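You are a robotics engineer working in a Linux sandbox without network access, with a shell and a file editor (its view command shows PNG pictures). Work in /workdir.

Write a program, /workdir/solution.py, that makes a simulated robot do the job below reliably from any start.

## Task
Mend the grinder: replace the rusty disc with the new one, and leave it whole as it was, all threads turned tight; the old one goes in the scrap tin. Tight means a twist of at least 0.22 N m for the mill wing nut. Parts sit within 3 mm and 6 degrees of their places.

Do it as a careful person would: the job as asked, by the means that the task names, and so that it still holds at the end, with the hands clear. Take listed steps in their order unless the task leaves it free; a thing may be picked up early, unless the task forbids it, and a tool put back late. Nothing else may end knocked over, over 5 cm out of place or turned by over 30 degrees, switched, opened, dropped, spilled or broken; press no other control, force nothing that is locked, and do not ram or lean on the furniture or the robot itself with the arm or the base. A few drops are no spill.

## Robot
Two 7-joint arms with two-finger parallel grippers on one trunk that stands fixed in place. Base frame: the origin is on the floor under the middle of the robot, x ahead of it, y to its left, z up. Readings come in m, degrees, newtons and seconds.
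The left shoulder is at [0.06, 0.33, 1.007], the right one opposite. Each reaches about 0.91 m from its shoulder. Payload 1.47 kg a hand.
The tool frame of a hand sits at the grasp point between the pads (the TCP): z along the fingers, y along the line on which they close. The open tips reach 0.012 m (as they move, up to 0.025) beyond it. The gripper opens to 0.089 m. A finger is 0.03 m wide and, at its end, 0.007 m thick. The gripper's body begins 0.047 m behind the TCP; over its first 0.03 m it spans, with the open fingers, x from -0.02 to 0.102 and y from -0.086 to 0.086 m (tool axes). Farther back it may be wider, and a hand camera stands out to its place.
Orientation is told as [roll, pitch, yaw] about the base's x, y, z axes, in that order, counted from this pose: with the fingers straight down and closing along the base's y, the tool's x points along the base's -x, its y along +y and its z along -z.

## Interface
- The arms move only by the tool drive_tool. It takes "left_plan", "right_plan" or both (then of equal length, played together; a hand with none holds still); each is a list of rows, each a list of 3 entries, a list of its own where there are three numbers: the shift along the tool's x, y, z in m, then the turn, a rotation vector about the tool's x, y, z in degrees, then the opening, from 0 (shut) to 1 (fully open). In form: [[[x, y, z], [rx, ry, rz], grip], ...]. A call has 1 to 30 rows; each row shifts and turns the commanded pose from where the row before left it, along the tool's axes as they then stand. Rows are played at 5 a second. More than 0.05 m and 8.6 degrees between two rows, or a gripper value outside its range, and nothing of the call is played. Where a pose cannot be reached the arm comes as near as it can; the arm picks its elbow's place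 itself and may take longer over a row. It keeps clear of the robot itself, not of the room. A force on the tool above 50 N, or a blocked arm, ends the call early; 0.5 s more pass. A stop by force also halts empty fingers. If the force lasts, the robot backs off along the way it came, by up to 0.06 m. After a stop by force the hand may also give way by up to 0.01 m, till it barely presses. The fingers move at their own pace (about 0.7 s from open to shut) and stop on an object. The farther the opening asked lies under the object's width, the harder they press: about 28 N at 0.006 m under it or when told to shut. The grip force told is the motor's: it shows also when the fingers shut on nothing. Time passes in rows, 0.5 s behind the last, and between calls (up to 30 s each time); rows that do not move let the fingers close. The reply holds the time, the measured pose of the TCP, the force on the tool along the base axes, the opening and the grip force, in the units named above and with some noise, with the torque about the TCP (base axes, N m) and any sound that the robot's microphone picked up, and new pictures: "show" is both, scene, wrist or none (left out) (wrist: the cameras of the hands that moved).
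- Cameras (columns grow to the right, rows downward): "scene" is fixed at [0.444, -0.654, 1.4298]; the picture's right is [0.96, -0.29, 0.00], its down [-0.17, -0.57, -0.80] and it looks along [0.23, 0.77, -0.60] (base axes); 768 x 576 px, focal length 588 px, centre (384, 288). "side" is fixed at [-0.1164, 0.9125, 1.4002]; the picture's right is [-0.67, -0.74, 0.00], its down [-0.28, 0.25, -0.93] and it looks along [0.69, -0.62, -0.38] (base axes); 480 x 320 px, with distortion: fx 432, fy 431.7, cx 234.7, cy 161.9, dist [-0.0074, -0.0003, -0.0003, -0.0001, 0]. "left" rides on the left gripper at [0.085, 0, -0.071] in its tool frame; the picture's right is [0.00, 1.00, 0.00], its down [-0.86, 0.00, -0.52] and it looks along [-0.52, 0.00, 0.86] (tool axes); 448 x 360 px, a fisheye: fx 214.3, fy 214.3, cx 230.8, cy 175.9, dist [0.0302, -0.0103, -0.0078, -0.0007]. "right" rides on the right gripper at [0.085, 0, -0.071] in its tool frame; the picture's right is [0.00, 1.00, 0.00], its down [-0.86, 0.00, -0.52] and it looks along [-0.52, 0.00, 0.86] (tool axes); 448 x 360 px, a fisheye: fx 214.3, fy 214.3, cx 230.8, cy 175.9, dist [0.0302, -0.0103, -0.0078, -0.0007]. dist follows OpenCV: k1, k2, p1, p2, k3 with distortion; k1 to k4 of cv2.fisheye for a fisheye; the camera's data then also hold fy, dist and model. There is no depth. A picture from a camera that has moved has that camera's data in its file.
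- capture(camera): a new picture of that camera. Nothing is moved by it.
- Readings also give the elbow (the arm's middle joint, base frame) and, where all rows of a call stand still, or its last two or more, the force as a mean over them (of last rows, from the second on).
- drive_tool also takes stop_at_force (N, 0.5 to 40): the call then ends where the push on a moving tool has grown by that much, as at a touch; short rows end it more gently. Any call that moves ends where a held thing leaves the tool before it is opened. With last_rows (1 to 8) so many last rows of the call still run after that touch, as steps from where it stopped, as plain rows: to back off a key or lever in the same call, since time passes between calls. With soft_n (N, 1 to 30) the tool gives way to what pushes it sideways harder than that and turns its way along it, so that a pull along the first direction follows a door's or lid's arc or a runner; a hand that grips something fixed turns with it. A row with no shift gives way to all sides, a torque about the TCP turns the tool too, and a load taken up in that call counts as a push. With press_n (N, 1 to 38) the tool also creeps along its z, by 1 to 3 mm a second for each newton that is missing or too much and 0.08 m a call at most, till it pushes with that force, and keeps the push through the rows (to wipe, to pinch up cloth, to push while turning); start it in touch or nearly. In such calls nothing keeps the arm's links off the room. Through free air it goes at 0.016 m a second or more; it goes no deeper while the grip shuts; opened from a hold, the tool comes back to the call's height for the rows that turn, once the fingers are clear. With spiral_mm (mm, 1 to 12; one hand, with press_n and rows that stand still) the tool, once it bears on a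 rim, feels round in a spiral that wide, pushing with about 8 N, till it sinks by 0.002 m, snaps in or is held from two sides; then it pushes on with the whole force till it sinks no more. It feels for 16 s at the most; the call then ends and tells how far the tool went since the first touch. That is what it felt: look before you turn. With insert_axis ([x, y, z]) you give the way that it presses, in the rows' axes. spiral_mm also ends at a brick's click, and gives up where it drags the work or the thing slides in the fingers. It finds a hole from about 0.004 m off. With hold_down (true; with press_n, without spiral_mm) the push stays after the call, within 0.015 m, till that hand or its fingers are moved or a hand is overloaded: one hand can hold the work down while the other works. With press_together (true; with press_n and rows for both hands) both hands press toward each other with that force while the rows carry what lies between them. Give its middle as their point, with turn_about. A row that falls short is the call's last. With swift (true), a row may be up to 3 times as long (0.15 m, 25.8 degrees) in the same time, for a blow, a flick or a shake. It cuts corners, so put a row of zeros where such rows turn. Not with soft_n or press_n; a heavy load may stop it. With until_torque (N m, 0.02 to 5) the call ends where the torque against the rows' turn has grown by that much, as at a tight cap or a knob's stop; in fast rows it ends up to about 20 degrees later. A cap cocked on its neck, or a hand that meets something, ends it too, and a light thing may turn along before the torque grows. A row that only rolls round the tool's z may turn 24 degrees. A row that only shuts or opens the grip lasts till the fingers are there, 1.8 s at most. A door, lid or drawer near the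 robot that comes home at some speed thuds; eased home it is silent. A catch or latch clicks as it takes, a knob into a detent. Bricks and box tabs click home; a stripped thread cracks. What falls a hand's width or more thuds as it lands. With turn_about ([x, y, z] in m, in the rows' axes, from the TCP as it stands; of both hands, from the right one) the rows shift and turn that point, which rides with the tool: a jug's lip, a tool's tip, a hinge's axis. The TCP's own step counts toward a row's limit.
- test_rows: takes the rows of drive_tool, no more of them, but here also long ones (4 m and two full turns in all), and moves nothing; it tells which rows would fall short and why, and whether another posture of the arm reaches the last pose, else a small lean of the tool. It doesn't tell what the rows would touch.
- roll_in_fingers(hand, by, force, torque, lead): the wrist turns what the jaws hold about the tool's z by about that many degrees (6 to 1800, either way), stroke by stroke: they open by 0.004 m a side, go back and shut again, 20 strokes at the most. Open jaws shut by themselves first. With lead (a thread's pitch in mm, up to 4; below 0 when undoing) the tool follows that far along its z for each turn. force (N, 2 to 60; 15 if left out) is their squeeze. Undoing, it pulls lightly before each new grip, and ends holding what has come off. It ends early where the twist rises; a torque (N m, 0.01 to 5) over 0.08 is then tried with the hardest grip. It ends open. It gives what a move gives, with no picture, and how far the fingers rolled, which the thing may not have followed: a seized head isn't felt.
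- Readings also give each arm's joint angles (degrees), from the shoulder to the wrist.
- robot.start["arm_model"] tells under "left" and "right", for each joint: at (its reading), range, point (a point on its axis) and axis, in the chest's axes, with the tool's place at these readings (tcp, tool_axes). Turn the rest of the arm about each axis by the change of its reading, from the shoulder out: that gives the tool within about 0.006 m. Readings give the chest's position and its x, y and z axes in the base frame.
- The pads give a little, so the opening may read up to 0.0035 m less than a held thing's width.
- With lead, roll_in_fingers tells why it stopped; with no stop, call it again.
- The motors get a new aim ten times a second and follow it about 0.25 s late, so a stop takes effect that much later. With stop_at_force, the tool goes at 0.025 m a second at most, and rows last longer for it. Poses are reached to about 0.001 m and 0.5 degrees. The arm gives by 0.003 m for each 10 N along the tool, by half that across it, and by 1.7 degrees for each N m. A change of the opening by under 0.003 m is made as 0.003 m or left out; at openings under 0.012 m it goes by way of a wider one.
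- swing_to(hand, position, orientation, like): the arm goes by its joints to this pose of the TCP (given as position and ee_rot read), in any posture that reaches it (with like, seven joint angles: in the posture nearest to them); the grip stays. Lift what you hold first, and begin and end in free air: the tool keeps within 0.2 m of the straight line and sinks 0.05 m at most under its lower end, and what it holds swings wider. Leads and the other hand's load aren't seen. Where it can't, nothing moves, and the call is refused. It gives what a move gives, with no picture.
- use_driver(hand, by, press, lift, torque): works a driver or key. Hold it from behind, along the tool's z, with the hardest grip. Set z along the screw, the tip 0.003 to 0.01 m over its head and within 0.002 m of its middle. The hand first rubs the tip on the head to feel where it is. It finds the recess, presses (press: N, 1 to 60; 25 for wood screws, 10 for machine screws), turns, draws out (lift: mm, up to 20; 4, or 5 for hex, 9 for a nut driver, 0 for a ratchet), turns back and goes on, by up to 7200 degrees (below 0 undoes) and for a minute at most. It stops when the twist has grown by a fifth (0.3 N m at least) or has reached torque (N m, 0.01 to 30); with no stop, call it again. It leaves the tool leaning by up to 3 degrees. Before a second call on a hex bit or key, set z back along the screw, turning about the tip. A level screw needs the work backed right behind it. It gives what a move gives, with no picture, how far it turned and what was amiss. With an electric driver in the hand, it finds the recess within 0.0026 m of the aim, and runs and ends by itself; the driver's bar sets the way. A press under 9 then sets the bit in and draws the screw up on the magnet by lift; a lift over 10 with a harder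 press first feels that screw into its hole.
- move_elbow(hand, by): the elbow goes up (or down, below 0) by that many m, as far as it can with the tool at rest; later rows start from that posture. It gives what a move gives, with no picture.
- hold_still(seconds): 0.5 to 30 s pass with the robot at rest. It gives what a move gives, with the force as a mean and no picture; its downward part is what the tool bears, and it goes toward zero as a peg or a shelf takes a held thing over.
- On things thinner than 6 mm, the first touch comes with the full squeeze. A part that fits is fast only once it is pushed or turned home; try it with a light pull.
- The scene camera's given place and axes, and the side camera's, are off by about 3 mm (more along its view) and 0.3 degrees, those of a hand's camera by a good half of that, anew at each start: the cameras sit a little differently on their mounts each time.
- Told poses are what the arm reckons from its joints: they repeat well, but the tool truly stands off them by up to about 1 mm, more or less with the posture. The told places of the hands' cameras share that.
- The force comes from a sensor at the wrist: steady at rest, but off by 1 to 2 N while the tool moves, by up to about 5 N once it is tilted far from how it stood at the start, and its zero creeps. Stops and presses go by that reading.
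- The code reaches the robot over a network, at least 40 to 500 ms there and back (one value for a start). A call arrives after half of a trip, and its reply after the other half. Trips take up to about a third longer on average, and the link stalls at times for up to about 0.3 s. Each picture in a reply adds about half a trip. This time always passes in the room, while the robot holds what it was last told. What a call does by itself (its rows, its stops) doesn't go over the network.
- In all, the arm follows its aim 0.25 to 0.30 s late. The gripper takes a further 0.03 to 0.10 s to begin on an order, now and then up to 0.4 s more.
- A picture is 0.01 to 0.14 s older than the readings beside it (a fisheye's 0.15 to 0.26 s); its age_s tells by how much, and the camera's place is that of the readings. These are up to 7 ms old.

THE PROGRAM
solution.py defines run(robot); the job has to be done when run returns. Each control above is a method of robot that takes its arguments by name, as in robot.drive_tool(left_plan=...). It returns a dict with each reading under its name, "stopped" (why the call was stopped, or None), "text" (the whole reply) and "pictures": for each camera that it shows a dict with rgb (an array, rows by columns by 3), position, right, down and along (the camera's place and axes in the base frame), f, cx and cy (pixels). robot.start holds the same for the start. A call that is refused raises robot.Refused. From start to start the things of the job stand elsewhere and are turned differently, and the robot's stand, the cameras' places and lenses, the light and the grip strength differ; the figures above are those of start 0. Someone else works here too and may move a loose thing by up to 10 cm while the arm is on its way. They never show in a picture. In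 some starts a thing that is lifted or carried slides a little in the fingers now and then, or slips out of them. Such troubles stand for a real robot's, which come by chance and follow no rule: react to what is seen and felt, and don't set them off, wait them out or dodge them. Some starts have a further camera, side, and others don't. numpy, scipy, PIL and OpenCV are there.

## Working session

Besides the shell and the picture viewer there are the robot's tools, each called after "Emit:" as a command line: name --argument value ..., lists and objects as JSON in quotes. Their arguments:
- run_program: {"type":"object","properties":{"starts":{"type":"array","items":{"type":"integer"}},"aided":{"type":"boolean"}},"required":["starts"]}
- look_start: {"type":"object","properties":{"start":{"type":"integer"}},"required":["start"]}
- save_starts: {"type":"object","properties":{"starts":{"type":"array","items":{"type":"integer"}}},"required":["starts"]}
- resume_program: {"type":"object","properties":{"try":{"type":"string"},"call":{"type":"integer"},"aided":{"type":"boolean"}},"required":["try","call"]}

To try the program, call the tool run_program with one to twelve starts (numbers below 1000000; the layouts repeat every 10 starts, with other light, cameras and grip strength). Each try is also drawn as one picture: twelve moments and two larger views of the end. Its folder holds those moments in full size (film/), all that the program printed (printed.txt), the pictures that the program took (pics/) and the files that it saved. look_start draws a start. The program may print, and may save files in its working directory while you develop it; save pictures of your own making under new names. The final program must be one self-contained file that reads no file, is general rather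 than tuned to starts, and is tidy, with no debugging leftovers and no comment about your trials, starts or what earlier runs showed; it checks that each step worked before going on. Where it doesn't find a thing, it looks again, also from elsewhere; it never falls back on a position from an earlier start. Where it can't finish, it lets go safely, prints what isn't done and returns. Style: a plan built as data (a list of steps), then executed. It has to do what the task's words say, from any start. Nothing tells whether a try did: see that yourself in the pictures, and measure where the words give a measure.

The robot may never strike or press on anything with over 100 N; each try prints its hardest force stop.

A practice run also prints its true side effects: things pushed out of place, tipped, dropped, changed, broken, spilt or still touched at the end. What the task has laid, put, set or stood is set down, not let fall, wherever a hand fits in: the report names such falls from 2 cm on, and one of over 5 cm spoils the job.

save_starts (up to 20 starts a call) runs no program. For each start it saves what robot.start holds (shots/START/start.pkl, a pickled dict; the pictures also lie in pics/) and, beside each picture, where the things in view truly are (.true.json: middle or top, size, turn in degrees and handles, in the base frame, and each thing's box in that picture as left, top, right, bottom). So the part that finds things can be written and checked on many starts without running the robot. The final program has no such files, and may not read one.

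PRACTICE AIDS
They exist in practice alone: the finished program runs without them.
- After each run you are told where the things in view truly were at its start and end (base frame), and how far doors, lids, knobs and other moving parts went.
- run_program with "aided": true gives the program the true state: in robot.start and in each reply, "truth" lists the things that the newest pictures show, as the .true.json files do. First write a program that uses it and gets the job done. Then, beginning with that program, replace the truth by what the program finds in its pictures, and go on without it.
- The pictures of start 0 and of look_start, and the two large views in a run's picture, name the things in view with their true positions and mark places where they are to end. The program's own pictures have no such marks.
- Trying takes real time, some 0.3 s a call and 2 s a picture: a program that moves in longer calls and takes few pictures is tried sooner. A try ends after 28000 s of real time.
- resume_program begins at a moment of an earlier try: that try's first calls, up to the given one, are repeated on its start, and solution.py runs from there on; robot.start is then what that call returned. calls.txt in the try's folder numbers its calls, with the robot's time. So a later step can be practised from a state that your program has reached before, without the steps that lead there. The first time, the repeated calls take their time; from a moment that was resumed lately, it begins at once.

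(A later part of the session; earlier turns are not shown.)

```bash
cd /workdir/runs; sed -n 330,440p 011_start36/log.txt | cut -c1-175 | sed 's/play<//; s/stopped in row/STOP/' 
```

```text
=== screw the first wing nut tight (t=458, call 279)
280 462s l go<travel n15 [670.4 381.5 789.5] y169 e[-1.2 0.6 0.2][0.1 -0.4 0.3] F[0.2 0.0 -0.2] T0.00 w49.7 
281 LOOK 28 reach_for<pick<insert
    fit fit_one<sight_loose<reach_for N [671.3 380.5 730.3] y-11.8 t0.0 share 0.88 moved [-0.3 -0.4 0.0] ERR [0.3 -1.5 0.3] y-0.8 t0
282 463s l go<settle n2 [670.7 381.1 782.3] y168 e[-0.6 0.6 0.0][0.2 -0.0 -0.2] F[0.1 0.2 -0.1] T0.00 w49.7 
283 464s l settle<reach_for n2 [671.4 380.5 782.3] y168 e[-0.2 0.4 0.0][-0.0 -0.0 -0.0] F[0.1 -0.5 -0.2] T-0.01 w49.7 
284 466s l feel<reach_for n7 [671.7 380.3 756.8] y168 e[0.4 -0.2 -0.5][-0.0 0.0 0.1] F[0.0 0.0 0.0] T0.00 w49.7 
285 468s l jaws<take_hold n1 [671.7 380.2 756.8] y168 e[0.4 -0.3 -0.5][-0.0 0.0 0.1] F[-0.1 0.1 0.0] T0.00 w16.7 
286 469s l feel<lift n2 [671.8 380.0 762.4] y168 e[0.5 -0.5 0.1][-0.0 0.1 0.1] F[0.0 -0.1 -0.4] T-0.01 w16.7 
287 472s l go<travel n15 [745.0 291.5 910.4] y249 e[0.1 -1.0 -0.4][-0.3 0.1 0.4] F[0.0 0.0 -0.7] T-0.01 w16.7 
288 LOOK 29 insert<screw_on<run
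    fit fit_one<sight_held<insert N [745.0 290.7 883.6] y-110.9 t0.0 share 0.90 moved [0.1 0.2 0.0] ERR [-0.0 -0.4 -0.4] y0.1 t1
    fit fit_one<sight_grinder<insert B [720.6 231.2 730.3] y-111.1 t0.0 share 0.88 moved [-0.3 0.6 0.0] ERR [-0.4 0.2 0.8] y-0.1 t0
289 474s l go<settle n2 [744.6 292.8 901.3] y249 e[0.2 -0.1 -0.5][0.2 0.0 0.4] F[0.1 -0.1 -0.4] T0.00 w16.7 
290 475s l feel<insert n4 [744.3 293.3 890.9] y248 e[-0.1 0.4 4.1][0.2 0.3 -0.2] F[0.5 0.1 0.3] T-0.03 w16.7 STOP 4 (left hand): the force on the tool changed b
291 476s l jaws<let_go n1 [744.3 293.3 890.9] y248 e[0.0 0.0 0.0][0.0 0.0 0.0] F[-0.3 0.0 -0.1] T0.00 w50.0 
292 478s l go<let_go n2 [744.4 293.4 923.5] y249 e[0.1 0.1 0.6][0.0 -0.2 -0.0] F[0.1 -0.1 -0.1] T0.00 w50.0 
293 478s l go<travel n2 [744.7 292.7 915.2] y249 e[0.3 -0.0 -0.1][-0.3 0.1 -0.1] F[-0.1 0.2 -0.1] T0.00 w50.0 
294 LOOK 30 reach_for<screw_on<run
    fit fit_one<sight_grinder<reach_for B [720.5 230.9 730.3] y-110.8 t0.0 share 0.84 moved [-0.1 -0.2 0.0] ERR [-0.5 -0.1 0.8] y0.2 t0
    fit fit_one<sight_mounted<reach_for N [744.3 292.4 863.8] y-110.5 t0.0 share 0.93 moved [0.4 -0.2 0.5] ERR [0.3 -0.6 -0.2] y-0.5 t0
295 480s l go<settle n2 [743.6 292.1 915.0] y250 e[-0.3 -0.5 -0.8][-0.0 -0.0 -0.1] F[-0.2 -0.2 0.1] T0.00 w50.0 
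296 481s l settle<reach_for n2 [744.4 292.7 916.2] y250 e[0.3 -0.2 -0.1][-0.0 0.0 -0.2] F[0.1 0.0 -0.3] T0.00 w50.0 
297 482s l settle<reach_for n2 [744.4 292.7 915.9] y250 e[0.7 -0.1 0.0][0.0 -0.2 0.1] F[0.1 0.0 -0.1] T0.00 w50.0 
298 483s l settle<reach_for n2 [743.0 293.0 916.0] y250 e[-0.2 0.3 0.2][0.0 -0.1 -0.0] F[0.1 -0.1 0.1] T0.00 w50.0 
299 485s l feel<reach_for n7 [744.0 292.5 890.5] y250 e[0.1 -0.1 -0.3][-0.0 -0.0 -0.1] F[0.0 0.1 0.0] T-0.01 w50.0 
300 486s l jaws<stroke n1 [744.2 292.4 890.7] y250 e[0.3 -0.2 -0.1][-0.0 0.1 -0.1] F[0.7 0.0 0.0] T0.00 w16.7 
301 489s l stroke<screw_on n8 [744.4 292.6 890.1] y70 e[0.5 -0.0 -0.1][-0.0 -0.1 0.1] F[0.3 -0.1 0.2] T0.00 w16.7 
302 490s l jaws<stroke n1 [744.3 292.6 890.0] y70 e[0.4 -0.0 -0.2][0.1 -0.1 0.1] F[0.1 -0.1 0.2] T0.00 w50.0 
303 493s l go<stroke n10 [744.0 292.5 890.1] y249 e[0.0 -0.1 -0.1][-0.1 -0.1 -0.2] F[-0.1 0.1 -0.1] T-0.01 w50.0 
304 494s l jaws<stroke n1 [744.2 292.6 890.0] y249 e[0.2 0.0 -0.1][-0.2 -0.0 -0.1] F[0.7 0.1 0.1] T0.00 w16.7 
305 496s l stroke<screw_on n8 [744.2 292.4 889.4] y70 e[0.2 -0.2 -0.1][-0.0 0.1 0.2] F[0.5 0.0 0.1] T0.02 w16.7 
306 498s l jaws<stroke n1 [744.1 292.5 889.1] y70 e[0.1 -0.1 -0.4][-0.0 0.1 0.2] F[0.0 0.1 0.0] T-0.01 w50.0 
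307 500s l go<stroke n10 [743.7 292.2 888.6] y249 e[-0.3 -0.4 -0.9][-0.0 -0.1 -0.1] F[0.2 0.1 0.1] T-0.01 w50.0 
308 502s l jaws<stroke n1 [744.0 292.2 888.8] y250 e[0.1 -0.2 -0.4][0.0 0.0 -0.1] F[0.9 0.1 -0.1] T-0.01 w16.7 
309 505s l stroke<screw_on n8 [744.2 292.8 888.5] y70 e[0.2 0.2 -0.4][0.0 0.1 0.2] F[1.2 0.5 -1.8] T-0.03 w16.7 
310 507s l jaws<stroke n1 [744.3 292.3 889.0] y70 e[0.3 -0.3 0.1][0.0 0.1 0.2] F[-0.1 0.1 -0.1] T0.00 w50.0 
311 510s l go<stroke n10 [744.2 292.1 889.3] y249 e[0.1 -0.5 0.4][-0.2 0.1 -0.1] F[-0.1 0.0 0.0] T0.00 w50.0 
312 511s l jaws<stroke n1 [744.1 292.0 889.1] y249 e[-0.1 -0.4 0.0][-0.1 -0.1 0.3] F[0.0 -0.2 -0.1] T0.00 w16.7 
313 514s l stroke<screw_on n8 [744.4 292.8 888.6] y70 e[0.3 0.2 0.3][0.1 0.0 0.3] F[-0.3 1.8 0.0] T-0.02 w16.7 
314 515s l jaws<stroke n1 [744.3 292.3 888.5] y70 e[0.2 -0.3 0.2][0.1 0.0 0.3] F[-0.3 0.1 0.0] T0.00 w50.0 
315 518s l go<stroke n11 [744.3 292.6 888.2] y250 e[0.2 -0.2 -0.1][0.0 -0.3 0.3] F[0.0 0.0 -0.3] T-0.01 w50.0 
316 519s l jaws<stroke n1 [744.3 292.7 888.3] y250 e[0.1 -0.0 0.0][0.0 -0.2 0.2] F[-0.5 0.2 -0.1] T-0.01 w16.7 
317 522s l stroke<screw_on n9 [744.0 292.4 887.7] y69 e[-0.1 -0.4 0.0][-0.1 0.1 0.1] F[-0.2 0.1 2.2] T0.03 w16.7 
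318 523s l jaws<stroke n1 [744.3 292.7 887.5] y69 e[0.2 -0.1 -0.2][-0.1 0.1 0.1] F[-0.1 0.2 -0.1] T-0.01 w50.0 
319 525s l go<stroke n10 [744.2 292.6 887.0] y250 e[0.1 -0.2 -0.7][0.1 0.3 -0.1] F[-0.2 0.1 -0.2] T-0.01 w50.0 
320 527s l jaws<stroke n1 [744.1 292.7 887.0] y250 e[-0.0 -0.0 -0.4][-0.0 0.2 -0.1] F[-0.3 -0.1 0.0] T-0.01 w16.7 
321 531s l stroke<screw_on n9 [744.0 292.5 886.4] y70 e[-0.1 -0.3 -0.6][0.0 0.1 -0.0] F[-0.2 -0.1 -0.8] T-0.04 w16.7 
322 533s l jaws<stroke n1 [744.0 292.4 887.3] y70 e[-0.1 -0.4 0.3][0.0 0.1 -0.0] F[0.1 0.3 0.1] T0.00 w50.0 
323 536s l go<stroke n11 [743.7 292.2 887.0] y250 e[-0.4 -0.6 -0.0][0.2 -0.1 0.0] F[0.0 -0.1 -0.2] T-0.01 w50.0 
324 537s l jaws<stroke n1 [743.8 292.2 886.9] y250 e[-0.1 -0.4 -0.1][0.0 -0.1 0.0] F[0.8 -0.3 -0.2] T-0.01 w16.7 
325 540s l stroke<screw_on n9 [744.2 293.1 886.3] y70 e[0.1 0.3 -0.1][0.1 0.0 0.0] F[0.6 0.2 0.0] T0.02 w16.7 
326 541s l jaws<stroke n1 [744.2 293.0 886.2] y70 e[0.1 0.2 -0.2][0.1 0.0 0.0] F[0.0 0.1 -0.1] T-0.01 w50.0 
327 544s l go<stroke n11 [743.9 292.2 886.5] y250 e[-0.2 -0.6 0.1][0.1 -0.1 0.0] F[0.0 0.2 -0.2] T-0.01 w50.0 
328 546s l jaws<stroke n1 [744.0 292.3 886.4] y250 e[-0.0 -0.3 -0.1][0.1 -0.1 0.0] F[0.4 0.1 -0.1] T-0.01 w16.7 
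329 549s l stroke<screw_on n9 [744.1 292.9 886.0] y70 e[-0.0 0.1 0.2][0.0 0.1 -0.0] F[0.5 0.2 2.3] T-0.01 w16.7 
330 550s l jaws<stroke n1 [744.0 292.8 885.7] y70 e[-0.1 -0.0 -0.1][0.0 0.1 -0.0] F[0.2 0.2 0.0] T-0.01 w50.0 
331 553s l go<stroke n11 [743.7 292.6 885.1] y250 e[-0.5 -0.3 -0.7][-0.1 -0.1 -0.2] F[-0.1 0.2 -0.2] T0.00 w50.0 
332 554s l jaws<stroke n1 [743.9 292.7 885.2] y249 e[-0.1 -0.1 -0.3][-0.2 -0.0 -0.1] F[0.9 0.1 -0.1] T0.00 w16.7 
333 557s l stroke<screw_on n8 [744.0 293.0 884.7] y70 e[-0.2 0.1 -0.5][0.1 0.1 0.2] F[0.9 0.1 -2.0] T-0.04 w16.7 
334 559s l jaws<stroke n1 [744.0 293.1 885.6] y70 e[-0.2 0.2 0.4][0.1 0.1 0.2] F[0.0 0.1 0.0] T-0.01 w50.0 
335 562s l go<stroke n11 [744.4 292.2 885.4] y250 e[0.1 -0.7 0.2][0.1 -0.2 0.1] F[0.1 0.2 0.0] T-0.01 w50.0 
336 563s l jaws<stroke n1 [744.2 292.4 885.5] y250 e[-0.1 -0.2 0.2][-0.0 -0.1 0.0] F[-1.1 0.5 0.1] T-0.03 w16.7 
337 566s l stroke<screw_on n9 [744.2 292.7 884.9] y70 e[-0.1 -0.2 0.4][-0.0 0.2 0.2] F[-1.0 0.0 1.6] T0.02 w16.7 
338 567s l jaws<stroke n1 [743.9 292.8 884.8] y70 e[-0.4 -0.1 0.3][-0.0 0.2 0.2] F[-0.2 0.1 0.0] T-0.01 w50.0 
339 570s l go<stroke n10 [743.9 292.4 885.0] y250 e[-0.3 -0.5 0.5][0.2 0.1 0.1] F[-0.1 0.2 0.0] T-0.01 w50.0 
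340 571s l jaws<stroke n1 [743.9 292.4 884.9] y250 e[-0.2 -0.3 0.2][0.1 0.1 0.0] F[0.1 0.1 0.1] T-0.01 w16.7 
341 574s l stroke<screw_on n9 [744.0 292.8 884.3] y69 e[-0.2 -0.1 0.4][-0.3 0.3 -0.0] F[-0.2 0.1 2.4] T0.00 w16.7 
342 575s l jaws<stroke n1 [743.7 292.1 883.5] y70 e[-0.5 -0.8 -0.4][0.1 0.1 -0.0] F[-0.3 0.2 0.0] T-0.01 w50.0 
343 578s l go<stroke n10 [743.7 292.5 883.9] y249 e[-0.4 -0.4 -0.0][0.0 -0.3 0.1] F[-0.1 0.2 0.1] T-0.01 w50.0 
344 579s l jaws<stroke n1 [743.9 292.5 884.0] y249 e[-0.1 -0.2 0.1][0.0 -0.1 0.0] F[0.5 0.0 0.1] T-0.01 w16.7 
345 582s l stroke<screw_on n9 [744.1 292.9 883.5] y69 e[-0.0 0.0 0.2][-0.3 0.3 0.1] F[0.1 -0.1 2.3] T0.08 w16.7 
346 583s l jaws<stroke n1 [744.1 292.9 882.3] y69 e[-0.0 0.0 -1.0][-0.3 0.3 0.1] F[-0.2 0.1 -0.1] T-0.01 w50.0 
347 585s l go<stroke n10 [743.9 292.6 882.6] y249 e[-0.3 -0.3 -0.7][0.0 0.0 0.0] F[-0.4 0.2 0.1] T-0.01 w50.0 
348 587s l jaws<stroke n1 [744.0 292.6 882.6] y249 e[-0.1 -0.2 -0.4][0.0 0.0 0.0] F[-0.2 0.3 0.0] T-0.01 w16.7 
349 588s l stroke<screw_on n9 [743.8 292.5 882.5] y221 e[-0.4 -0.4 -0.2][152.2 0.1 0.1] F[0.3 -0.7 0.0] T-0.09 w16.7 STOP 3 (left hand): the torque grew by the 
350 590s l stroke<screw_on n30 [743.9 292.6 882.5] y207 e[-0.3 -0.2 -0.5][72.5 0.0 0.1] F[0.5 0.4 0.0] T-0.21 w15.9 STOP 7 (left hand): the torque grew by the a
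351 591s l screw_on<run n3 [743.9 292.6 882.5] y207 e[0.0 0.0 0.0][0.2 -0.0 0.0] F[-1.4 0.1 0.6] T-0.15 w15.9 
352 592s l stroke<screw_on n8 [743.8 292.6 882.5] y205 e[-0.4 -0.2 -0.2][177.9 0.0 0.1] F[-0.8 0.4 -0.2] T-0.18 w16.7 STOP 2 (left hand): the torque grew by the
353 593s l stroke<screw_on n30 [744.0 292.6 882.4] y194 e[-0.1 -0.3 -0.6][76.2 0.1 0.1] F[0.1 0.3 -0.1] T0.05 w15.9 STOP 6 (left hand): the torque grew by the a
354 595s l screw_on<run n3 [744.0 292.6 882.5] y194 e[0.0 0.0 0.1][0.2 -0.0 0.0] F[1.3 0.2 -0.2] T0.10 w15.9 
355 596s l stroke<screw_on n30 [744.0 292.7 882.4] y193 e[-0.2 -0.2 -0.6][89.0 0.1 0.1] F[0.0 0.3 -0.2] T-0.10 w15.7 STOP 2 (left hand): the torque grew by the 
356 597s l screw_on<run n3 [744.0 292.7 882.4] y193 e[0.0 0.0 0.0][0.2 -0.0 0.0] F[-0.1 0.1 0.0] T0.00 w15.9 
357 598s l stroke<screw_on n8 [743.9 292.7 882.5] y192 e[-0.3 -0.2 -0.2][178.6 0.1 0.0] F[-0.7 0.6 0.0] T-0.20 w16.5 STOP 2 (left hand): the torque grew by the 
358 599s l stroke<screw_on n30 [744.0 292.7 882.4] y182 e[-0.1 -0.3 -0.6][77.3 0.2 0.0] F[-0.4 -0.1 0.1] T0.07 w15.9 STOP 6 (left hand): the torque grew by the 
359 601s l screw_on<run n3 [744.0 292.7 882.4] y182 e[0.0 0.0 0.0][0.2 -0.0 0.0] F[0.9 -0.1 0.1] T0.15 w15.9 
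360 602s l stroke<screw_on n30 [744.1 292.7 882.4] y182 e[0.0 -0.3 -0.6][89.5 0.2 0.0] F[-0.6 0.0 0.2] T0.11 w15.9 STOP 2 (left hand): the torque grew by the am
361 603s l screw_on<run n3 [744.1 292.7 882.5] y182 e[0.0 0.0 0.1][0.2 -0.0 0.0] F[1.2 0.1 0.1] T0.19 w15.9 
362 604s l stroke<screw_on n30 [744.1 292.6 882.5] y182 e[0.1 -0.4 -0.5][89.7 0.2 0.0] F[0.2 0.2 -0.1] T0.05 w15.9 STOP 2 (left hand): the torque grew by the am
363 605s l screw_on<run n3 [744.1 292.6 882.5] y182 e[0.0 0.0 0.0][0.2 -0.0 0.0] F[1.4 -0.2 -0.1] T0.16 w15.9 
364 606s l stroke<screw_on n30 [744.1 292.6 882.5] y182 e[0.1 -0.4 -0.5][89.8 0.2 0.0] F[0.0 0.1 0.0] T0.00 w15.9 STOP 2 (left hand): the torque grew by the amo
365 607s l screw_on<run n3 [744.1 292.6 882.5] y182 e[0.0 0.0 0.0][0.2 -0.0 0.0] F[0.9 -0.2 -0.1] T0.12 w15.9 
366 608s l stroke<screw_on n30 [744.2 292.6 882.5] y181 e[0.2 -0.4 -0.5][89.5 0.2 0.0] F[0.0 0.1 0.1] T0.05 w15.9 STOP 2 (left hand): the torque grew by the amo
367 609s l screw_on<run n3 [744.2 292.6 882.5] y182 e[0.0 0.0 0.0][0.2 -0.0 0.0] F[-0.5 -0.2 0.7] T0.16 w15.9 
368 610s l stroke<screw_on n30 [744.2 292.6 882.5] y181 e[0.2 -0.4 -0.5][89.6 0.2 0.0] F[-0.1 0.2 -0.1] T0.06 w15.9 STOP 2 (left hand): the torque grew by the a
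369 611s l screw_on<run n3 [744.2 292.6 882.5] y181 e[0.0 0.0 0.0][0.2 0.0 -0.1] F[1.3 0.0 -0.2] T0.14 w15.9 
370 612s l stroke<screw_on n30 [744.2 292.6 882.5] y181 e[0.2 -0.5 -0.5][89.5 0.2 -0.1] F[-0.6 0.2 0.4] T0.12 w15.9 STOP 2 (left hand): the torque grew by the a
371 614s l screw_on<run n3 [744.2 292.6 882.5] y181 e[0.0 0.0 0.0][0.2 0.0 0.0] F[-0.2 0.0 0.6] T0.21 w15.9 
372 614s l stroke<screw_on n30 [744.2 292.6 882.5] y181 e[0.3 -0.5 -0.5][89.7 0.2 -0.1] F[-0.3 0.1 0.1] T0.09 w15.9 STOP 2 (left hand): the torque grew by the a
373 616s l screw_on<run n3 [744.2 292.6 882.5] y181 e[0.0 0.0 0.0][0.2 -0.0 0.1] F[-1.7 0.0 1.2] T0.12 w15.9 
374 617s l stroke<screw_on n30 [744.2 292.6 882.5] y180 e[0.3 -0.5 -0.5][89.5 0.2 -0.1] F[-0.5 0.0 0.5] T0.12 w15.9 STOP 2 (left hand): the torque grew by the a
375 618s l screw_on<run n3 [744.2 292.6 882.5] y181 e[0.0 0.0 0.0][0.2 0.0 0.0] F[-0.2 -0.2 0.4] T0.22 w15.9 
376 619s l stroke<screw_on n30 [744.2 292.5 882.5] y180 e[0.3 -0.6 -0.5][89.6 0.2 0.0] F[0.1 0.3 0.0] T0.05 w15.9 STOP 2 (left hand): the torque grew by the amo
377 620s l screw_on<run n3 [744.2 292.5 882.5] y181 e[0.0 0.0 0.0][0.3 0.0 -0.1] F[0.2 0.0 0.1] T0.12 w15.9 
378 621s l stroke<screw_on n30 [744.3 292.5 882.5] y180 e[0.4 -0.6 -0.5][89.7 0.2 -0.1] F[0.0 -0.1 -0.1] T0.03 w15.9 STOP 2 (left hand): the torque grew by the 
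379 622s l screw_on<run n3 [744.3 292.5 882.5] y180 e[0.0 0.0 0.0][0.2 0.0 0.0] F[1.0 -0.2 -0.1] T0.15 w15.9 
380 623s l stroke<screw_on n30 [744.3 292.5 882.5] y180 e[0.4 -0.6 -0.5][89.3 0.2 -0.1] F[0.4 -0.1 0.1] T0.08 w15.9 STOP 2 (left hand): the torque grew by the a
381 624s l screw_on<run n3 [744.3 292.4 882.5] y180 e[0.0 -0.1 0.0][0.3 0.0 0.1] F[0.5 0.2 0.1] T0.10 w15.9 
382 625s l stroke<screw_on n30 [744.3 292.4 882.5] y180 e[0.4 -0.7 -0.5][89.6 0.2 -0.0] F[-0.4 0.2 0.3] T0.09 w15.9 STOP 2 (left hand): the torque grew by the a
383 626s l screw_on<run n3 [744.3 292.4 882.5] y180 e[0.0 0.0 0.0][0.1 0.0 0.0] F[0.4 -0.1 -0.1] T0.20 w15.9 
384 627s l stroke<screw_on n30 [744.4 292.4 882.5] y180 e[0.5 -0.7 -0.5][89.7 0.2 -0.0] F[-0.2 0.2 0.1] T0.06 w15.9 STOP 2 (left hand): the torque grew by the a
```

```bash
cd /workdir/runs; sed -n 293,345p 011_start33/log.txt | cut -c1-200 | sed 's/play<//; s/stopped in row/STOP/'; echo; sed -n 207,243p 011_start30/log.txt | cut -c1-200 | sed 's/play<//; s/stopped in row/STOP/' 
```

```text
=== put on the yoke (t=417, call 245)
246 421s l go<travel n15 [699.7 359.2 787.0] y273 e[-0.7 0.9 0.4][-0.1 0.0 0.0] F[-0.1 -0.9 -0.3] T-0.02 w50.0 
247 LOOK 27 reach_for<pick<insert
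    fit fit_one<sight_loose<reach_for Y [700.4 357.8 728.6] y-87.2 t0.0 share 0.96 moved [0.0 -0.5 0.0] ERR [-1.6 -0.2 -1.4] y-0.2 t0
248 422s l go<settle n2 [699.7 357.8 780.0] y273 e[-0.7 0.0 0.4][-0.1 0.0 0.0] F[0.0 -0.6 -0.2] T-0.02 w50.0 
249 423s l settle<reach_for n2 [700.8 357.5 779.2] y273 e[0.0 -0.2 -0.2][0.4 0.0 0.0] F[-0.2 -0.6 -0.1] T-0.02 w50.0 
250 424s l settle<reach_for n2 [700.7 357.6 780.1] y273 e[0.3 -0.4 0.3][0.3 0.0 0.0] F[-0.3 -0.8 -0.2] T-0.02 w50.0 
251 425s l settle<reach_for n2 [699.5 358.0 779.5] y273 e[-0.5 -0.2 0.2][0.2 0.0 0.0] F[-0.1 -0.9 -0.3] T-0.02 w50.0 
252 427s l feel<reach_for n7 [700.8 358.3 753.7] y273 e[0.4 0.5 -0.9][-0.1 0.0 0.0] F[0.0 -0.6 -0.4] T-0.02 w50.0 
253 429s l jaws<take_hold n1 [700.9 358.4 754.0] y273 e[0.5 0.6 -0.6][-0.1 0.0 0.0] F[-0.3 -0.6 -0.4] T-0.03 w24.0 
254 430s l feel<lift n2 [700.2 358.3 758.8] y273 e[-0.2 0.5 -0.8][-0.1 0.0 0.0] F[0.0 -0.6 -2.2] T-0.01 w24.0 
255 432s l go<travel n19 [700.0 358.1 922.9] y239 e[9.5 169.5 14.9][121.9 -0.2 0.3] F[0.2 -0.6 -0.5] T-0.01 w0.0 STOP 7 (left hand): the held thing left the tool; the commanded pose is 
!!! Setback the yoke slipped out of the fingers
256 433s l jaws<let_go n1 [700.0 357.9 923.2] y239 e[0.0 -0.2 0.3][0.1 -0.0 -0.0] F[0.2 -0.6 -0.6] T-0.03 w50.0 
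257 434s l go<let_go n2 [699.9 358.2 955.4] y239 e[-0.1 0.1 0.5][0.1 0.1 -0.1] F[-0.3 -0.6 -0.2] T-0.02 w50.0 
=== put on the yoke (t=434, call 257)
258 435s l go<travel n2 [699.4 358.2 954.7] y239 e[-0.2 0.5 -0.8][0.1 -0.2 0.3] F[-0.3 -0.6 -0.3] T-0.01 w50.0 
259 LOOK 28 reach_for<pick<insert
    fit fit_one<sight_loose<reach_for Y [698.9 359.2 728.6] y-114.1 t0.0 share 0.16 moved [0.8 -1.6 0.0] ERR [0.9 0.2 -1.4] y-25.1 t0
    fit fit_one<sight_loose<reach_for Y [697.2 359.0 728.6] y91.2 t0.0 share 0.94 moved [-0.6 0.4 0.0] ERR [-0.8 -0.0 -1.4] y0.2 t0
260 438s l go<travel n11 [697.5 358.9 786.5] y271 e[0.3 -0.1 -0.1][-0.1 -0.2 -0.1] F[-0.2 -0.8 -0.1] T-0.02 w50.0 
261 LOOK 29 reach_for<pick<insert
    fit fit_one<sight_loose<reach_for Y [697.1 358.1 728.6] y91.1 t0.0 share 0.94 moved [-0.1 0.6 0.0] ERR [-0.9 -0.9 -1.4] y0.1 t0
262 440s l go<settle n2 [697.4 357.5 780.2] y271 e[0.3 -0.6 0.6][-0.0 -0.1 -0.1] F[0.1 -0.8 -0.3] T-0.02 w50.0 
263 441s l settle<reach_for n2 [697.3 357.5 779.1] y271 e[0.3 -0.9 -0.1][-0.0 -0.2 -0.2] F[0.1 -0.8 0.0] T-0.01 w50.0 
264 442s l settle<reach_for n2 [697.4 358.3 780.4] y271 e[0.6 -0.6 0.7][-0.0 0.3 0.1] F[-0.1 -0.7 -0.4] T-0.02 w50.0 
265 443s l settle<reach_for n2 [696.5 358.6 779.0] y271 e[-0.1 -0.1 0.1][-0.0 0.2 0.0] F[0.2 -0.7 -0.3] T-0.01 w50.0 
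266 445s l feel<reach_for n7 [697.2 358.0 754.6] y271 e[0.1 -0.1 0.0][-0.0 -0.1 -0.1] F[0.1 -0.8 -0.3] T-0.01 w50.0 
267 446s l jaws<take_hold n1 [697.0 358.0 754.7] y271 e[-0.1 -0.1 0.1][-0.0 -0.1 -0.1] F[-0.1 -0.9 -0.4] T-0.02 w24.0 
268 447s l feel<lift n2 [697.5 357.4 759.0] y271 e[0.4 -0.7 -0.6][-0.0 -0.2 -0.1] F[-0.2 -0.8 -2.0] T-0.02 w24.0 
269 452s l go<travel n19 [691.2 188.5 908.9] y117 e[1.0 -0.7 0.2][0.1 -0.1 -0.2] F[0.0 -0.7 -1.9] T-0.01 w24.0 
270 LOOK 30 insert<put_on<run
    fit fit_one<sight_held<insert Y [691.2 187.2 882.2] y116.8 t0.2 share 0.88 moved [0.6 -1.3 -0.1] ERR [-0.7 0.3 -1.8] y-0.2 t0
    fit fit_one<sight_grinder<insert B [690.3 189.0 728.6] y-63.5 t0.0 share 0.92 moved [0.0 -0.2 0.0] ERR [-0.7 -0.0 -0.9] y-0.5 t0
271 453s l go<settle n2 [689.4 190.1 900.0] y116 e[-0.2 -0.3 0.2][-0.1 -0.2 0.0] F[-0.1 -0.6 -2.1] T-0.02 w24.0 
272 454s l settle<insert n2 [689.9 191.3 900.2] y116 e[0.2 0.8 0.5][-0.1 0.2 -0.0] F[-0.1 -0.5 -1.7] T-0.02 w24.0 
273 455s l settle<insert n2 [689.6 190.5 899.2] y116 e[0.2 0.9 -0.1][-0.2 -0.1 -0.1] F[-0.2 -0.3 -1.7] T-0.02 w24.0 
274 458s l feel<insert n8 [690.6 190.2 873.7] y117 e[1.0 -0.2 4.9][0.4 0.1 0.1] F[0.2 -0.5 0.0] T-0.03 w24.0 STOP 8 (left hand): the force on the tool changed by as much as was asked; t
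275 459s l jaws<let_go n1 [689.4 189.4 873.7] y117 e[-1.2 -0.8 0.0][-0.1 0.0 -0.0] F[0.1 -0.2 -0.3] T-0.02 w49.6 
276 460s l go<let_go n2 [690.1 190.0 906.4] y117 e[-0.5 -0.2 0.7][0.0 0.0 -0.1] F[0.0 -0.7 0.3] T-0.01 w49.6 
277 LOOK 31 confirm_seated<put_on<run
    fit fit_one<sight_grinder<confirm_seated B [689.3 188.7 728.6] y-63.5 t0.0 share 0.90 moved [0.5 -0.3 0.0] ERR [-1.7 -0.3 -0.9] y-0.5 t0
    fit fit_one<sight_mounted<confirm_seated Y [689.5 188.9 846.8] y-63.2 t0.0 share 0.96 moved [0.3 0.2 0.2] ERR [-1.5 -0.1 -1.2] y-0.2 t0
=== screw the first wing nut tight (t=460, call 277)
278 464s l go<travel n17 [641.1 337.5 786.5] y250 e[-0.4 -0.2 -1.1][-0.3 0.0 0.1] F[0.0 -0.4 -0.4] T-0.02 w49.6 
279 LOOK 32 reach_for<pick<insert
    fit fit_one<sight_loose<reach_for N [641.7 336.9 728.6] y69.9 t0.0 share 0.87 moved [0.2 0.7 0.0] ERR [-0.3 -0.1 -1.4] y-0.1 t0
280 466s l go<settle n2 [641.9 336.9 780.7] y250 e[0.2 0.0 0.1][-0.1 0.0 0.1] F[-0.2 -0.5 -0.4] T-0.02 w49.6 
281 467s l settle<reach_for n2 [641.8 336.8 780.7] y250 e[0.2 -0.1 0.2][-0.2 0.1 0.2] F[-0.2 -0.5 -0.4] T-0.02 w49.6 
282 469s l feel<reach_for n7 [642.4 336.2 763.5] y250 e[0.7 -0.7 7.9][-0.1 -0.1 0.0] F[0.0 -0.7 -0.3] T-0.01 w49.6 STOP 7 (left hand): the force on the tool changed by as much as was as
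!!! Setback the fingers met something beside the first wing nut
283 470s l jaws<let_go n1 [641.8 336.5 764.2] y250 e[-0.6 0.3 0.7][0.0 0.1 0.1] F[-0.1 -0.7 -0.2] T-0.02 w49.6 
284 471s l go<let_go n2 [641.1 336.7 796.1] y250 e[-1.3 0.5 0.6][0.5 -0.1 -0.5] F[-0.3 -0.6 -0.4] T-0.02 w49.6 

=== take off the thrust cup (t=321, call 181)
182 325s l go<travel n15 [700.1 270.7 889.3] y189 e[0.1 0.1 0.0][0.2 0.2 0.3] F[0.0 0.5 -0.2] T-0.01 w49.6 
183 LOOK 15 reach_for<pick<take_off
    fit fit_one<sight_grinder<reach_for B [700.1 270.2 730.3] y-50.7 t0.0 share 0.92 moved [0.1 -0.4 0.0] ERR [-0.9 0.2 0.8] y0.3 t0
    fit fit_one<sight_mounted<reach_for C [700.1 270.2 829.9] y-50.7 t0.0 share 0.84 moved [0.0 0.0 -0.4] ERR [-0.9 0.2 -0.1] y0.0 t0
184 326s l go<settle n2 [700.2 269.7 882.6] y189 e[0.1 -0.5 0.3][0.1 0.0 -0.1] F[0.1 0.2 -0.2] T0.01 w49.6 
185 328s l settle<reach_for n2 [700.7 270.6 881.6] y189 e[0.6 0.1 -0.5][0.1 -0.1 -0.2] F[-0.1 0.3 -0.2] T0.01 w49.6 
186 329s l settle<reach_for n2 [699.1 270.2 882.4] y189 e[-0.4 0.1 -0.4][0.2 -0.2 -0.3] F[0.1 0.5 -0.1] T0.01 w49.6 
187 330s l settle<reach_for n2 [700.6 269.9 882.7] y189 e[0.1 -0.2 -0.0][-0.2 0.1 0.1] F[0.2 0.5 -0.3] T0.00 w49.6 
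188 332s l feel<reach_for n7 [699.8 269.7 857.7] y189 e[-0.3 -0.5 0.4][-0.0 -0.1 -0.1] F[-0.2 0.6 -0.3] T0.01 w49.6 
189 333s l jaws<take_hold n1 [699.8 269.7 857.8] y189 e[-0.3 -0.5 0.5][-0.0 -0.1 -0.1] F[0.0 0.4 0.0] T0.01 w26.0 
190 334s l feel<lift n3 [699.8 270.3 868.7] y189 e[-0.3 0.1 0.4][-0.0 -0.1 -0.1] F[0.0 0.4 -0.6] T-0.01 w26.0 
191 336s l go<travel n14 [665.2 330.1 925.1] y180 e[65.4 -120.3 142.3][17.8 0.2 -0.0] F[-0.2 0.3 -0.4] T0.02 w0.0 STOP 5 (left hand): the held thing left the tool; the commanded pose is
!!! Setback the thrust cup slipped out of the fingers
192 337s l jaws<let_go n1 [665.4 329.8 925.0] y180 e[0.2 -0.3 -0.1][0.1 -0.0 0.1] F[0.4 0.5 -0.5] T0.01 w50.0 
193 338s l go<let_go n2 [664.6 330.1 957.2] y180 e[-0.6 0.0 0.1][0.1 -0.0 0.1] F[0.2 0.3 -0.1] T0.01 w50.0 
=== take off the thrust cup (t=338, call 193)
194 339s l go<travel n2 [666.0 330.6 957.2] y180 e[0.3 0.5 0.6][0.1 0.1 0.0] F[0.0 0.6 -0.4] T0.00 w50.0 
195 LOOK 16 reach_for<pick<take_off
    fit fit_one<sight_loose<reach_for C [667.4 320.0 730.3] y-179.7 t0.0 share 0.06 moved [-2.8 0.5 0.0] ERR [-33.6 51.0 -99.7] y0.0 t0
196 341s l go<travel n2 [665.1 330.2 924.4] y180 e[-0.6 0.1 -0.9][-0.1 0.0 0.0] F[0.5 0.5 -0.4] T0.02 w50.0 
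197 LOOK 17 search<reach_for<pick
    fit fit_one<sight_loose<search C [668.3 323.6 730.3] y-179.4 t0.0 share 0.06 moved [2.6 -0.4 0.0] ERR [-32.7 54.6 -99.7] y-0.0 t0
198 344s l go<travel n9 [666.3 330.0 925.6] y280 e[0.6 -0.1 0.3][-0.1 0.1 0.0] F[0.0 0.6 -0.2] T0.00 w50.0 
199 LOOK 18 search<reach_for<pick
    fit fit_one<sight_loose<search C [658.3 329.1 730.3] y-179.9 t0.0 share 0.11 moved [-1.4 2.1 0.0] ERR [-42.7 60.1 -99.7] y-0.0 t0
200 347s l go<travel n13 [666.2 329.8 925.5] y80 e[0.5 -0.3 0.2][0.1 -0.1 0.0] F[-0.3 0.7 0.0] T0.01 w50.0 
201 LOOK 19 search<reach_for<pick
    fit fit_one<sight_loose<search C [665.7 333.1 730.3] y-179.7 t0.0 share 0.00 moved [0.0 0.0 0.0] ERR [-35.3 64.1 -99.7] y0.0 t0
202 351s l go<travel n14 [559.5 160.7 1030.2] y170 e[-0.5 0.7 0.2][-0.0 0.1 -0.2] F[0.0 1.3 0.0] T-0.08 w50.0 
203 LOOK 20 search<reach_for<pick
    fit fit_one<sight_loose<search C [683.5 341.5 730.3] y-179.6 t0.0 share 1.00 moved [7.3 6.9 0.0] ERR [-17.5 72.5 -99.7] y0.0 t0
204 354s l go<travel n13 [690.7 341.2 827.7] y210 e[7.2 -0.3 38.4][-0.3 1.0 -0.7] F[-0.5 1.7 2.9] T0.02 w50.8 STOP 13 (left hand): the force on the tool passed its limit at 69 N (the re
!!! Setback the left arm met something on its way
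205 355s l jaws<let_go n1 [690.1 341.6 827.9] y210 e[-0.6 0.4 0.2][0.3 0.3 -0.1] F[0.4 2.5 2.6] T0.05 w50.8 
206 356s l go<let_go n2 [689.6 340.3 859.0] y210 e[-1.1 -0.9 -0.7][0.2 0.1 -0.0] F[-0.3 0.2 -0.2] T0.01 w50.4 
=== take off the thrust cup (t=356, call 206)
```

```bash
cd /workdir/dev; cat dv.py; cat t1.py | head -50; cd /workdir/runs; sed -n 346,362p 011_start33/log.txt | cut -c1-200 | sed 's/play<//; s/stopped in row/STOP/'; for s in 30 33 36 39; do echo $s; grep -h "feel<measure\|feel<set_down\|feel<insert\|feel<scrap" 011_start$s/log.txt | cut -c1-120; done
```

```text
from vis import *
import pickle,sys
from cam import tile,gam,rect,grid
np.set_printoptions(suppress=True,linewidth=200,precision=2)
CR=np.array([[0,1,0],[-.8572,0,-.515],[-.515,0,.8572]]).T
def mkview(p,width,mount):
    Rc=np.stack([p[k] for k in('right','down','along')],1);R=Rc@CR.T
    u,_,vt=np.linalg.svd(R);R=u@vt
    return View(p,Pose(p['position']-R@[.085,0,-.071],R),width,mount)
def overlay(v,solids,sc=3,crop=(70,30,390,300),dots=True):
    im=cv2.resize(gam(v.picture['rgb'],.75),None,fx=sc,fy=sc,interpolation=cv2.INTER_CUBIC)
    for k,(s,at) in enumerate(solids):
        i,n=v.edges(s,at,solids[:k]+solids[k+1:])
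        if not len(i): continue
        px=v.project(at.put(s.edges[i,:3]))
        for q in px: cv2.circle(im,(int((q[0]+.5)*sc*4-2),int((q[1]+.5)*sc*4-2)),3,(0,255,0),-1,cv2.LINE_AA,2)
    return im[int(crop[1]*sc):int(crop[3]*sc),int(crop[0]*sc):int(crop[2]*sc)]
def Z(z,x=0,yaw=0): return Pose((x*MM,0,z*MM),yaw=yaw)
def load(r): return pickle.load(open(f'/workdir/runs/{r}/shots.pkl','rb'))
import time;t0=time.time()
from sol import *
import pickle
print('import',time.time()-t0)
np.set_printoptions(suppress=True,precision=3,linewidth=200)
from cam import tile
class R: Refused=Exception
ims=[]
for s in range(20,30):
    r=R();r.start=pickle.load(open(f'../shots/{s-20}/start.pkl','rb'));j=Job(r)
    p=pickle.load(open(f'../runs/009_start{s}/shots.pkl','rb'))[0];told=camera_of(p)
    v=View(p,told,told*j.left.tool_in_camera,.089,j.left.mount);t0=time.time()
    T={t['name']:t for t in p['truth']};y=T['red mill yoke']
    ok=j.spot_grinder(v);t1=time.time();j.board=board_outline(v,j.grinder,j.solids());d=j.parts['new disc']
    a=j.sight_loose(v,d);b=j.sight_tin(v);t=T['scrap tin'];t2=time.time()
    print(s,ok,a,b,(j.grinder.p-[*y['centre'][:2],.73])*1000,round(wrap(j.grinder.yaw-y['yaw']),1),(d.pose.p-T['new disc']['centre'])[:2]*1000,round(wrap(d.pose.yaw-T['new disc']['yaw'],60),1),(j.tin.p-t.get('top',t.get('centre')))[:2]*1000 if b else '',round(t1-t0,1),round(t2-t1,1))
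    j.tin=j.tin or Pose([*t.get('top',t.get('centre'))[:2],.73],yaw=t['yaw']+90)
    j.grinder=Pose([*y['centre'][:2],.73],yaw=y['yaw']);L=j.left
    studs=j.grinder.put([(x*MM,0,.2) for x in(-66,66)]);sp,far=min((L.spare_reach(stance(q,0)),tuple(q)) for q in studs)
    if sp<0: j.grinder=j.grinder.moved(np.r_[(sp-.005)*L.outward(np.array(far)),0])
    o=[];t0=time.time()
    for n in list(j.parts)[:5]:
        q=j.parts[n];q.mounted=False;L.load=q
        q.pose,yaw=j.free_spot(L,q,j.right.shoulder if 'rusty' in n else j.grinder.p+(-.05,.15,0));L.load=None
    print('   drag',round(sp*1000),'new',j.grasp_for(L,d)[3:],'tin',[round(norm(j.over_tin(a)[4:])) for a in(L,j.right)],'stage',j.grasp_for(j.right,j.parts['rusty disc']),round(time.time()-t0,1))
    im=np.zeros((220,440,3),np.uint8);px=lambda P:np.stack([(0.75-P[...,1])/.0025,(1.0-P[...,0])/.0025],-1).astype(np.int32)
    cv2.polylines(im,[px(j.board[:,0])],True,(255,200,0))
    for u in px(j.obstacles(None)): cv2.circle(im,tuple(map(int,u)),1,(255,255,255),-1)
    ims.append(im)
tile(ims,3)
=== screw the first wing nut tight (t=471, call 284)
285 472s l go<travel n2 [642.0 336.8 788.1] y250 e[0.3 -0.1 0.5][-0.1 -0.1 0.0] F[-0.2 -0.6 0.0] T-0.02 w49.6 
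286 LOOK 33 reach_for<pick<insert
    fit fit_one<sight_loose<reach_for N [641.4 337.4 728.6] y70.4 t0.0 share 0.89 moved [-0.3 0.5 0.0] ERR [-0.6 0.4 -1.4] y0.4 t0
287 473s l go<settle n2 [641.2 338.2 780.9] y250 e[-0.2 0.8 0.3][0.1 -0.1 0.0] F[-0.1 -0.8 -0.3] T-0.02 w49.6 
288 474s l settle<reach_for n2 [640.9 337.0 781.0] y250 e[-0.6 0.1 0.6][0.2 -0.2 0.1] F[0.0 -1.1 -0.3] T-0.02 w49.6 
289 475s l settle<reach_for n2 [641.8 336.9 780.6] y250 e[-0.2 -0.5 0.6][0.3 -0.2 0.1] F[-0.3 -0.8 -0.3] T-0.02 w49.6 
290 476s l settle<reach_for n2 [640.7 338.1 780.9] y250 e[-0.9 0.2 0.9][0.4 -0.2 0.1] F[0.1 -0.8 -0.1] T-0.01 w49.6 
291 478s l feel<reach_for n7 [641.6 336.4 754.9] y250 e[0.2 -1.0 -0.7][-0.4 0.3 -0.0] F[0.1 -0.5 -0.1] T-0.01 w49.6 
292 480s l jaws<take_hold n1 [641.5 336.5 754.9] y250 e[0.1 -0.9 -0.7][-0.4 0.3 -0.0] F[0.1 -0.5 -0.1] T-0.01 w16.8 
293 481s l feel<lift n2 [642.0 336.6 760.4] y250 e[0.6 -0.8 -0.2][-0.4 0.4 -0.0] F[0.2 -0.5 -0.3] T-0.02 w16.8 
294 485s l go<travel n16 [658.9 248.3 909.0] y116 e[-0.7 -0.3 0.1][-0.1 0.2 -0.0] F[0.0 -0.5 -0.3] T-0.01 w16.8 
295 LOOK 34 insert<screw_on<run
    fit fit_one<sight_held<insert N [658.7 247.1 882.2] y116.4 t0.0 share 0.80 moved [0.2 -0.5 -0.0] ERR [-1.3 0.1 -1.8] y-0.6 t1
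    fit fit_one<sight_grinder<insert B [689.7 189.0 728.6] y-63.5 t0.0 share 0.90 moved [0.4 0.2 0.0] ERR [-1.3 -0.0 -0.9] y-0.5 t0
296 486s l go<settle n2 [659.5 249.6 899.9] y116 e[-0.3 0.3 -0.0][-0.0 0.3 -0.1] F[-0.1 -0.8 -0.3] T-0.02 w16.8 
297 487s l settle<insert n2 [659.7 249.6 900.0] y116 e[-0.3 0.5 0.1][-0.1 -0.0 0.0] F[-0.1 -0.7 -0.4] T-0.02 w16.8 
30
11 22s l play<feel<measure n14 [707.5 268.9 906.5] y274 e[-0.0 0.2 7.4][-0.1 0.1 0.2] F[0.3 0.2 0.3] T0.00 w0.0 stopped 
94 171s l play<feel<set_down n6 [650.4 420.8 757.8] y189 e[0.4 0.7 8.5][0.0 -0.2 0.1] F[0.2 0.2 0.1] T0.02 w16.0 stopped
162 294s l play<feel<set_down n6 [660.3 470.1 757.2] y223 e[-0.2 0.2 7.9][-0.2 -0.1 0.1] F[0.2 0.6 0.0] T0.01 w16.0 stop
178 319s l play<feel<set_down n6 [719.8 430.7 755.8] y249 e[0.1 0.1 7.4][0.0 -0.3 -0.0] F[0.4 0.7 -1.5] T0.03 w24.0 stop
33
11 21s l play<feel<measure n15 [737.6 175.7 904.8] y267 e[-0.2 -0.1 8.9][-0.1 -0.0 -0.1] F[0.3 -0.3 0.4] T0.00 w0.0 stop
86 151s l play<feel<set_down n6 [641.8 338.4 754.9] y271 e[0.0 -0.0 7.3][-0.2 -0.1 -0.0] F[0.5 -0.1 -0.2] T-0.01 w16.0 s
164 296s l play<feel<set_down n5 [593.0 358.5 756.8] y183 e[0.8 -0.4 9.2][-0.2 0.1 -0.2] F[-0.1 -0.6 -0.8] T-0.02 w16.0 
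180 320s l play<feel<set_down n5 [700.8 358.4 754.2] y273 e[-0.8 -0.4 7.8][0.3 -0.1 -0.0] F[0.2 -0.6 -1.8] T-0.02 w24.0 
196 342s l play<feel<set_down n5 [620.2 397.9 756.0] y217 e[-0.1 0.1 8.2][0.2 0.1 0.1] F[-0.3 -0.3 -0.3] T-0.01 w26.0 st
209 362s l play<feel<set_down n6 [679.8 -11.1 766.1] y151 e[-0.2 -0.4 7.7][-0.2 -0.1 0.1] F[-0.4 -0.4 -1.8] T0.00 w28.0 
225 384s l play<feel<insert n9 [691.0 189.7 852.7] y206 e[0.2 0.4 13.0][-0.3 -0.0 0.0] F[1.5 -0.9 -3.4] T-0.02 w28.0 sto
242 415s l play<feel<insert n4 [689.2 188.3 855.1] y206 e[0.2 -0.6 3.7][-0.1 -0.1 -0.0] F[-0.3 -0.5 -0.2] T-0.01 w26.0 s
274 458s l play<feel<insert n8 [690.6 190.2 873.7] y117 e[1.0 -0.2 4.9][0.4 0.1 0.1] F[0.2 -0.5 0.0] T-0.03 w24.0 stoppe
300 491s l play<feel<insert n4 [660.0 249.4 888.8] y116 e[0.2 0.1 3.9][-0.0 0.1 -0.1] F[-0.3 -0.6 0.3] T-0.02 w16.8 stop
36
11 21s l play<feel<measure n15 [720.1 230.2 906.5] y271 e[-0.3 -0.0 9.2][0.0 0.0 0.0] F[-0.3 -0.1 0.8] T0.01 w0.0 stoppe
94 166s l play<feel<set_down n6 [671.2 381.2 758.6] y185 e[0.7 0.4 9.3][-0.0 0.2 0.0] F[0.1 0.1 0.0] T0.01 w16.5 stopped
179 321s l play<feel<set_down n5 [661.6 429.9 758.1] y249 e[0.7 -1.2 8.8][-0.1 -0.1 -0.2] F[-0.1 0.1 0.1] T0.00 w15.9 st
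193 340s l play<feel<set_down n5 [730.7 420.1 755.6] y278 e[-0.1 -0.2 7.8][0.4 0.1 0.0] F[-0.1 -0.2 -1.7] T0.00 w24.0 st
209 363s l play<feel<set_down n6 [641.0 339.6 756.3] y271 e[0.2 0.5 7.7][0.0 0.2 0.0] F[0.2 0.2 -0.2] T-0.01 w25.7 stopp
222 383s l play<feel<set_down n5 [610.0 -59.5 767.2] y145 e[0.3 0.2 8.2][-0.1 0.1 -0.1] F[0.1 -0.1 -2.1] T-0.01 w28.1 st
241 408s l play<feel<insert n9 [719.9 230.2 846.4] y159 e[0.1 -0.2 4.3][0.2 0.1 -0.2] F[0.0 0.0 -2.4] T0.00 w28.1 stoppe
257 429s l play<feel<insert n4 [719.1 230.7 857.3] y159 e[0.2 0.2 4.1][0.0 0.4 -0.1] F[0.4 -0.1 0.2] T0.00 w25.7 stopped
276 456s l play<feel<insert n8 [721.0 231.1 874.5] y249 e[0.3 -0.6 4.3][0.1 0.3 -0.1] F[0.1 0.3 0.0] T0.00 w24.0 stopped
290 475s l play<feel<insert n4 [744.3 293.3 890.9] y248 e[-0.1 0.4 4.1][0.2 0.3 -0.2] F[0.5 0.1 0.3] T-0.03 w16.7 stoppe
39
11 23s l play<feel<measure n15 [744.4 285.2 906.8] y276 e[0.6 0.1 8.3][-0.1 0.0 0.0] F[-0.2 0.0 0.0] T0.00 w0.0 stopped 
87 160s l play<feel<set_down n5 [668.8 438.8 757.1] y250 e[0.5 0.3 7.5][0.1 0.1 -0.1] F[0.3 0.1 0.0] T-0.01 w15.9 stoppe
155 294s l play<feel<set_down n5 [638.3 479.0 756.9] y164 e[-0.7 0.2 7.3][-0.2 0.1 -0.1] F[0.0 -0.2 -0.8] T-0.02 w15.9 s
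169 317s l play<feel<set_down n6 [739.0 448.5 756.7] y280 e[0.7 -0.0 7.7][-0.2 -0.0 -0.0] F[-0.4 -0.1 -0.5] T-0.04 w24.1
185 341s l play<feel<set_down n5 [609.1 428.8 756.9] y220 e[1.0 0.7 7.8][0.2 0.2 0.1] F[-0.3 0.0 -0.1] T-0.01 w25.9 stop
201 366s l play<feel<scrap n10 [704.2 -11.2 774.4] y152 e[-0.0 -0.4 7.9][0.1 -0.1 -0.0] F[0.0 0.2 -2.7] T-0.01 w28.1 sto
```

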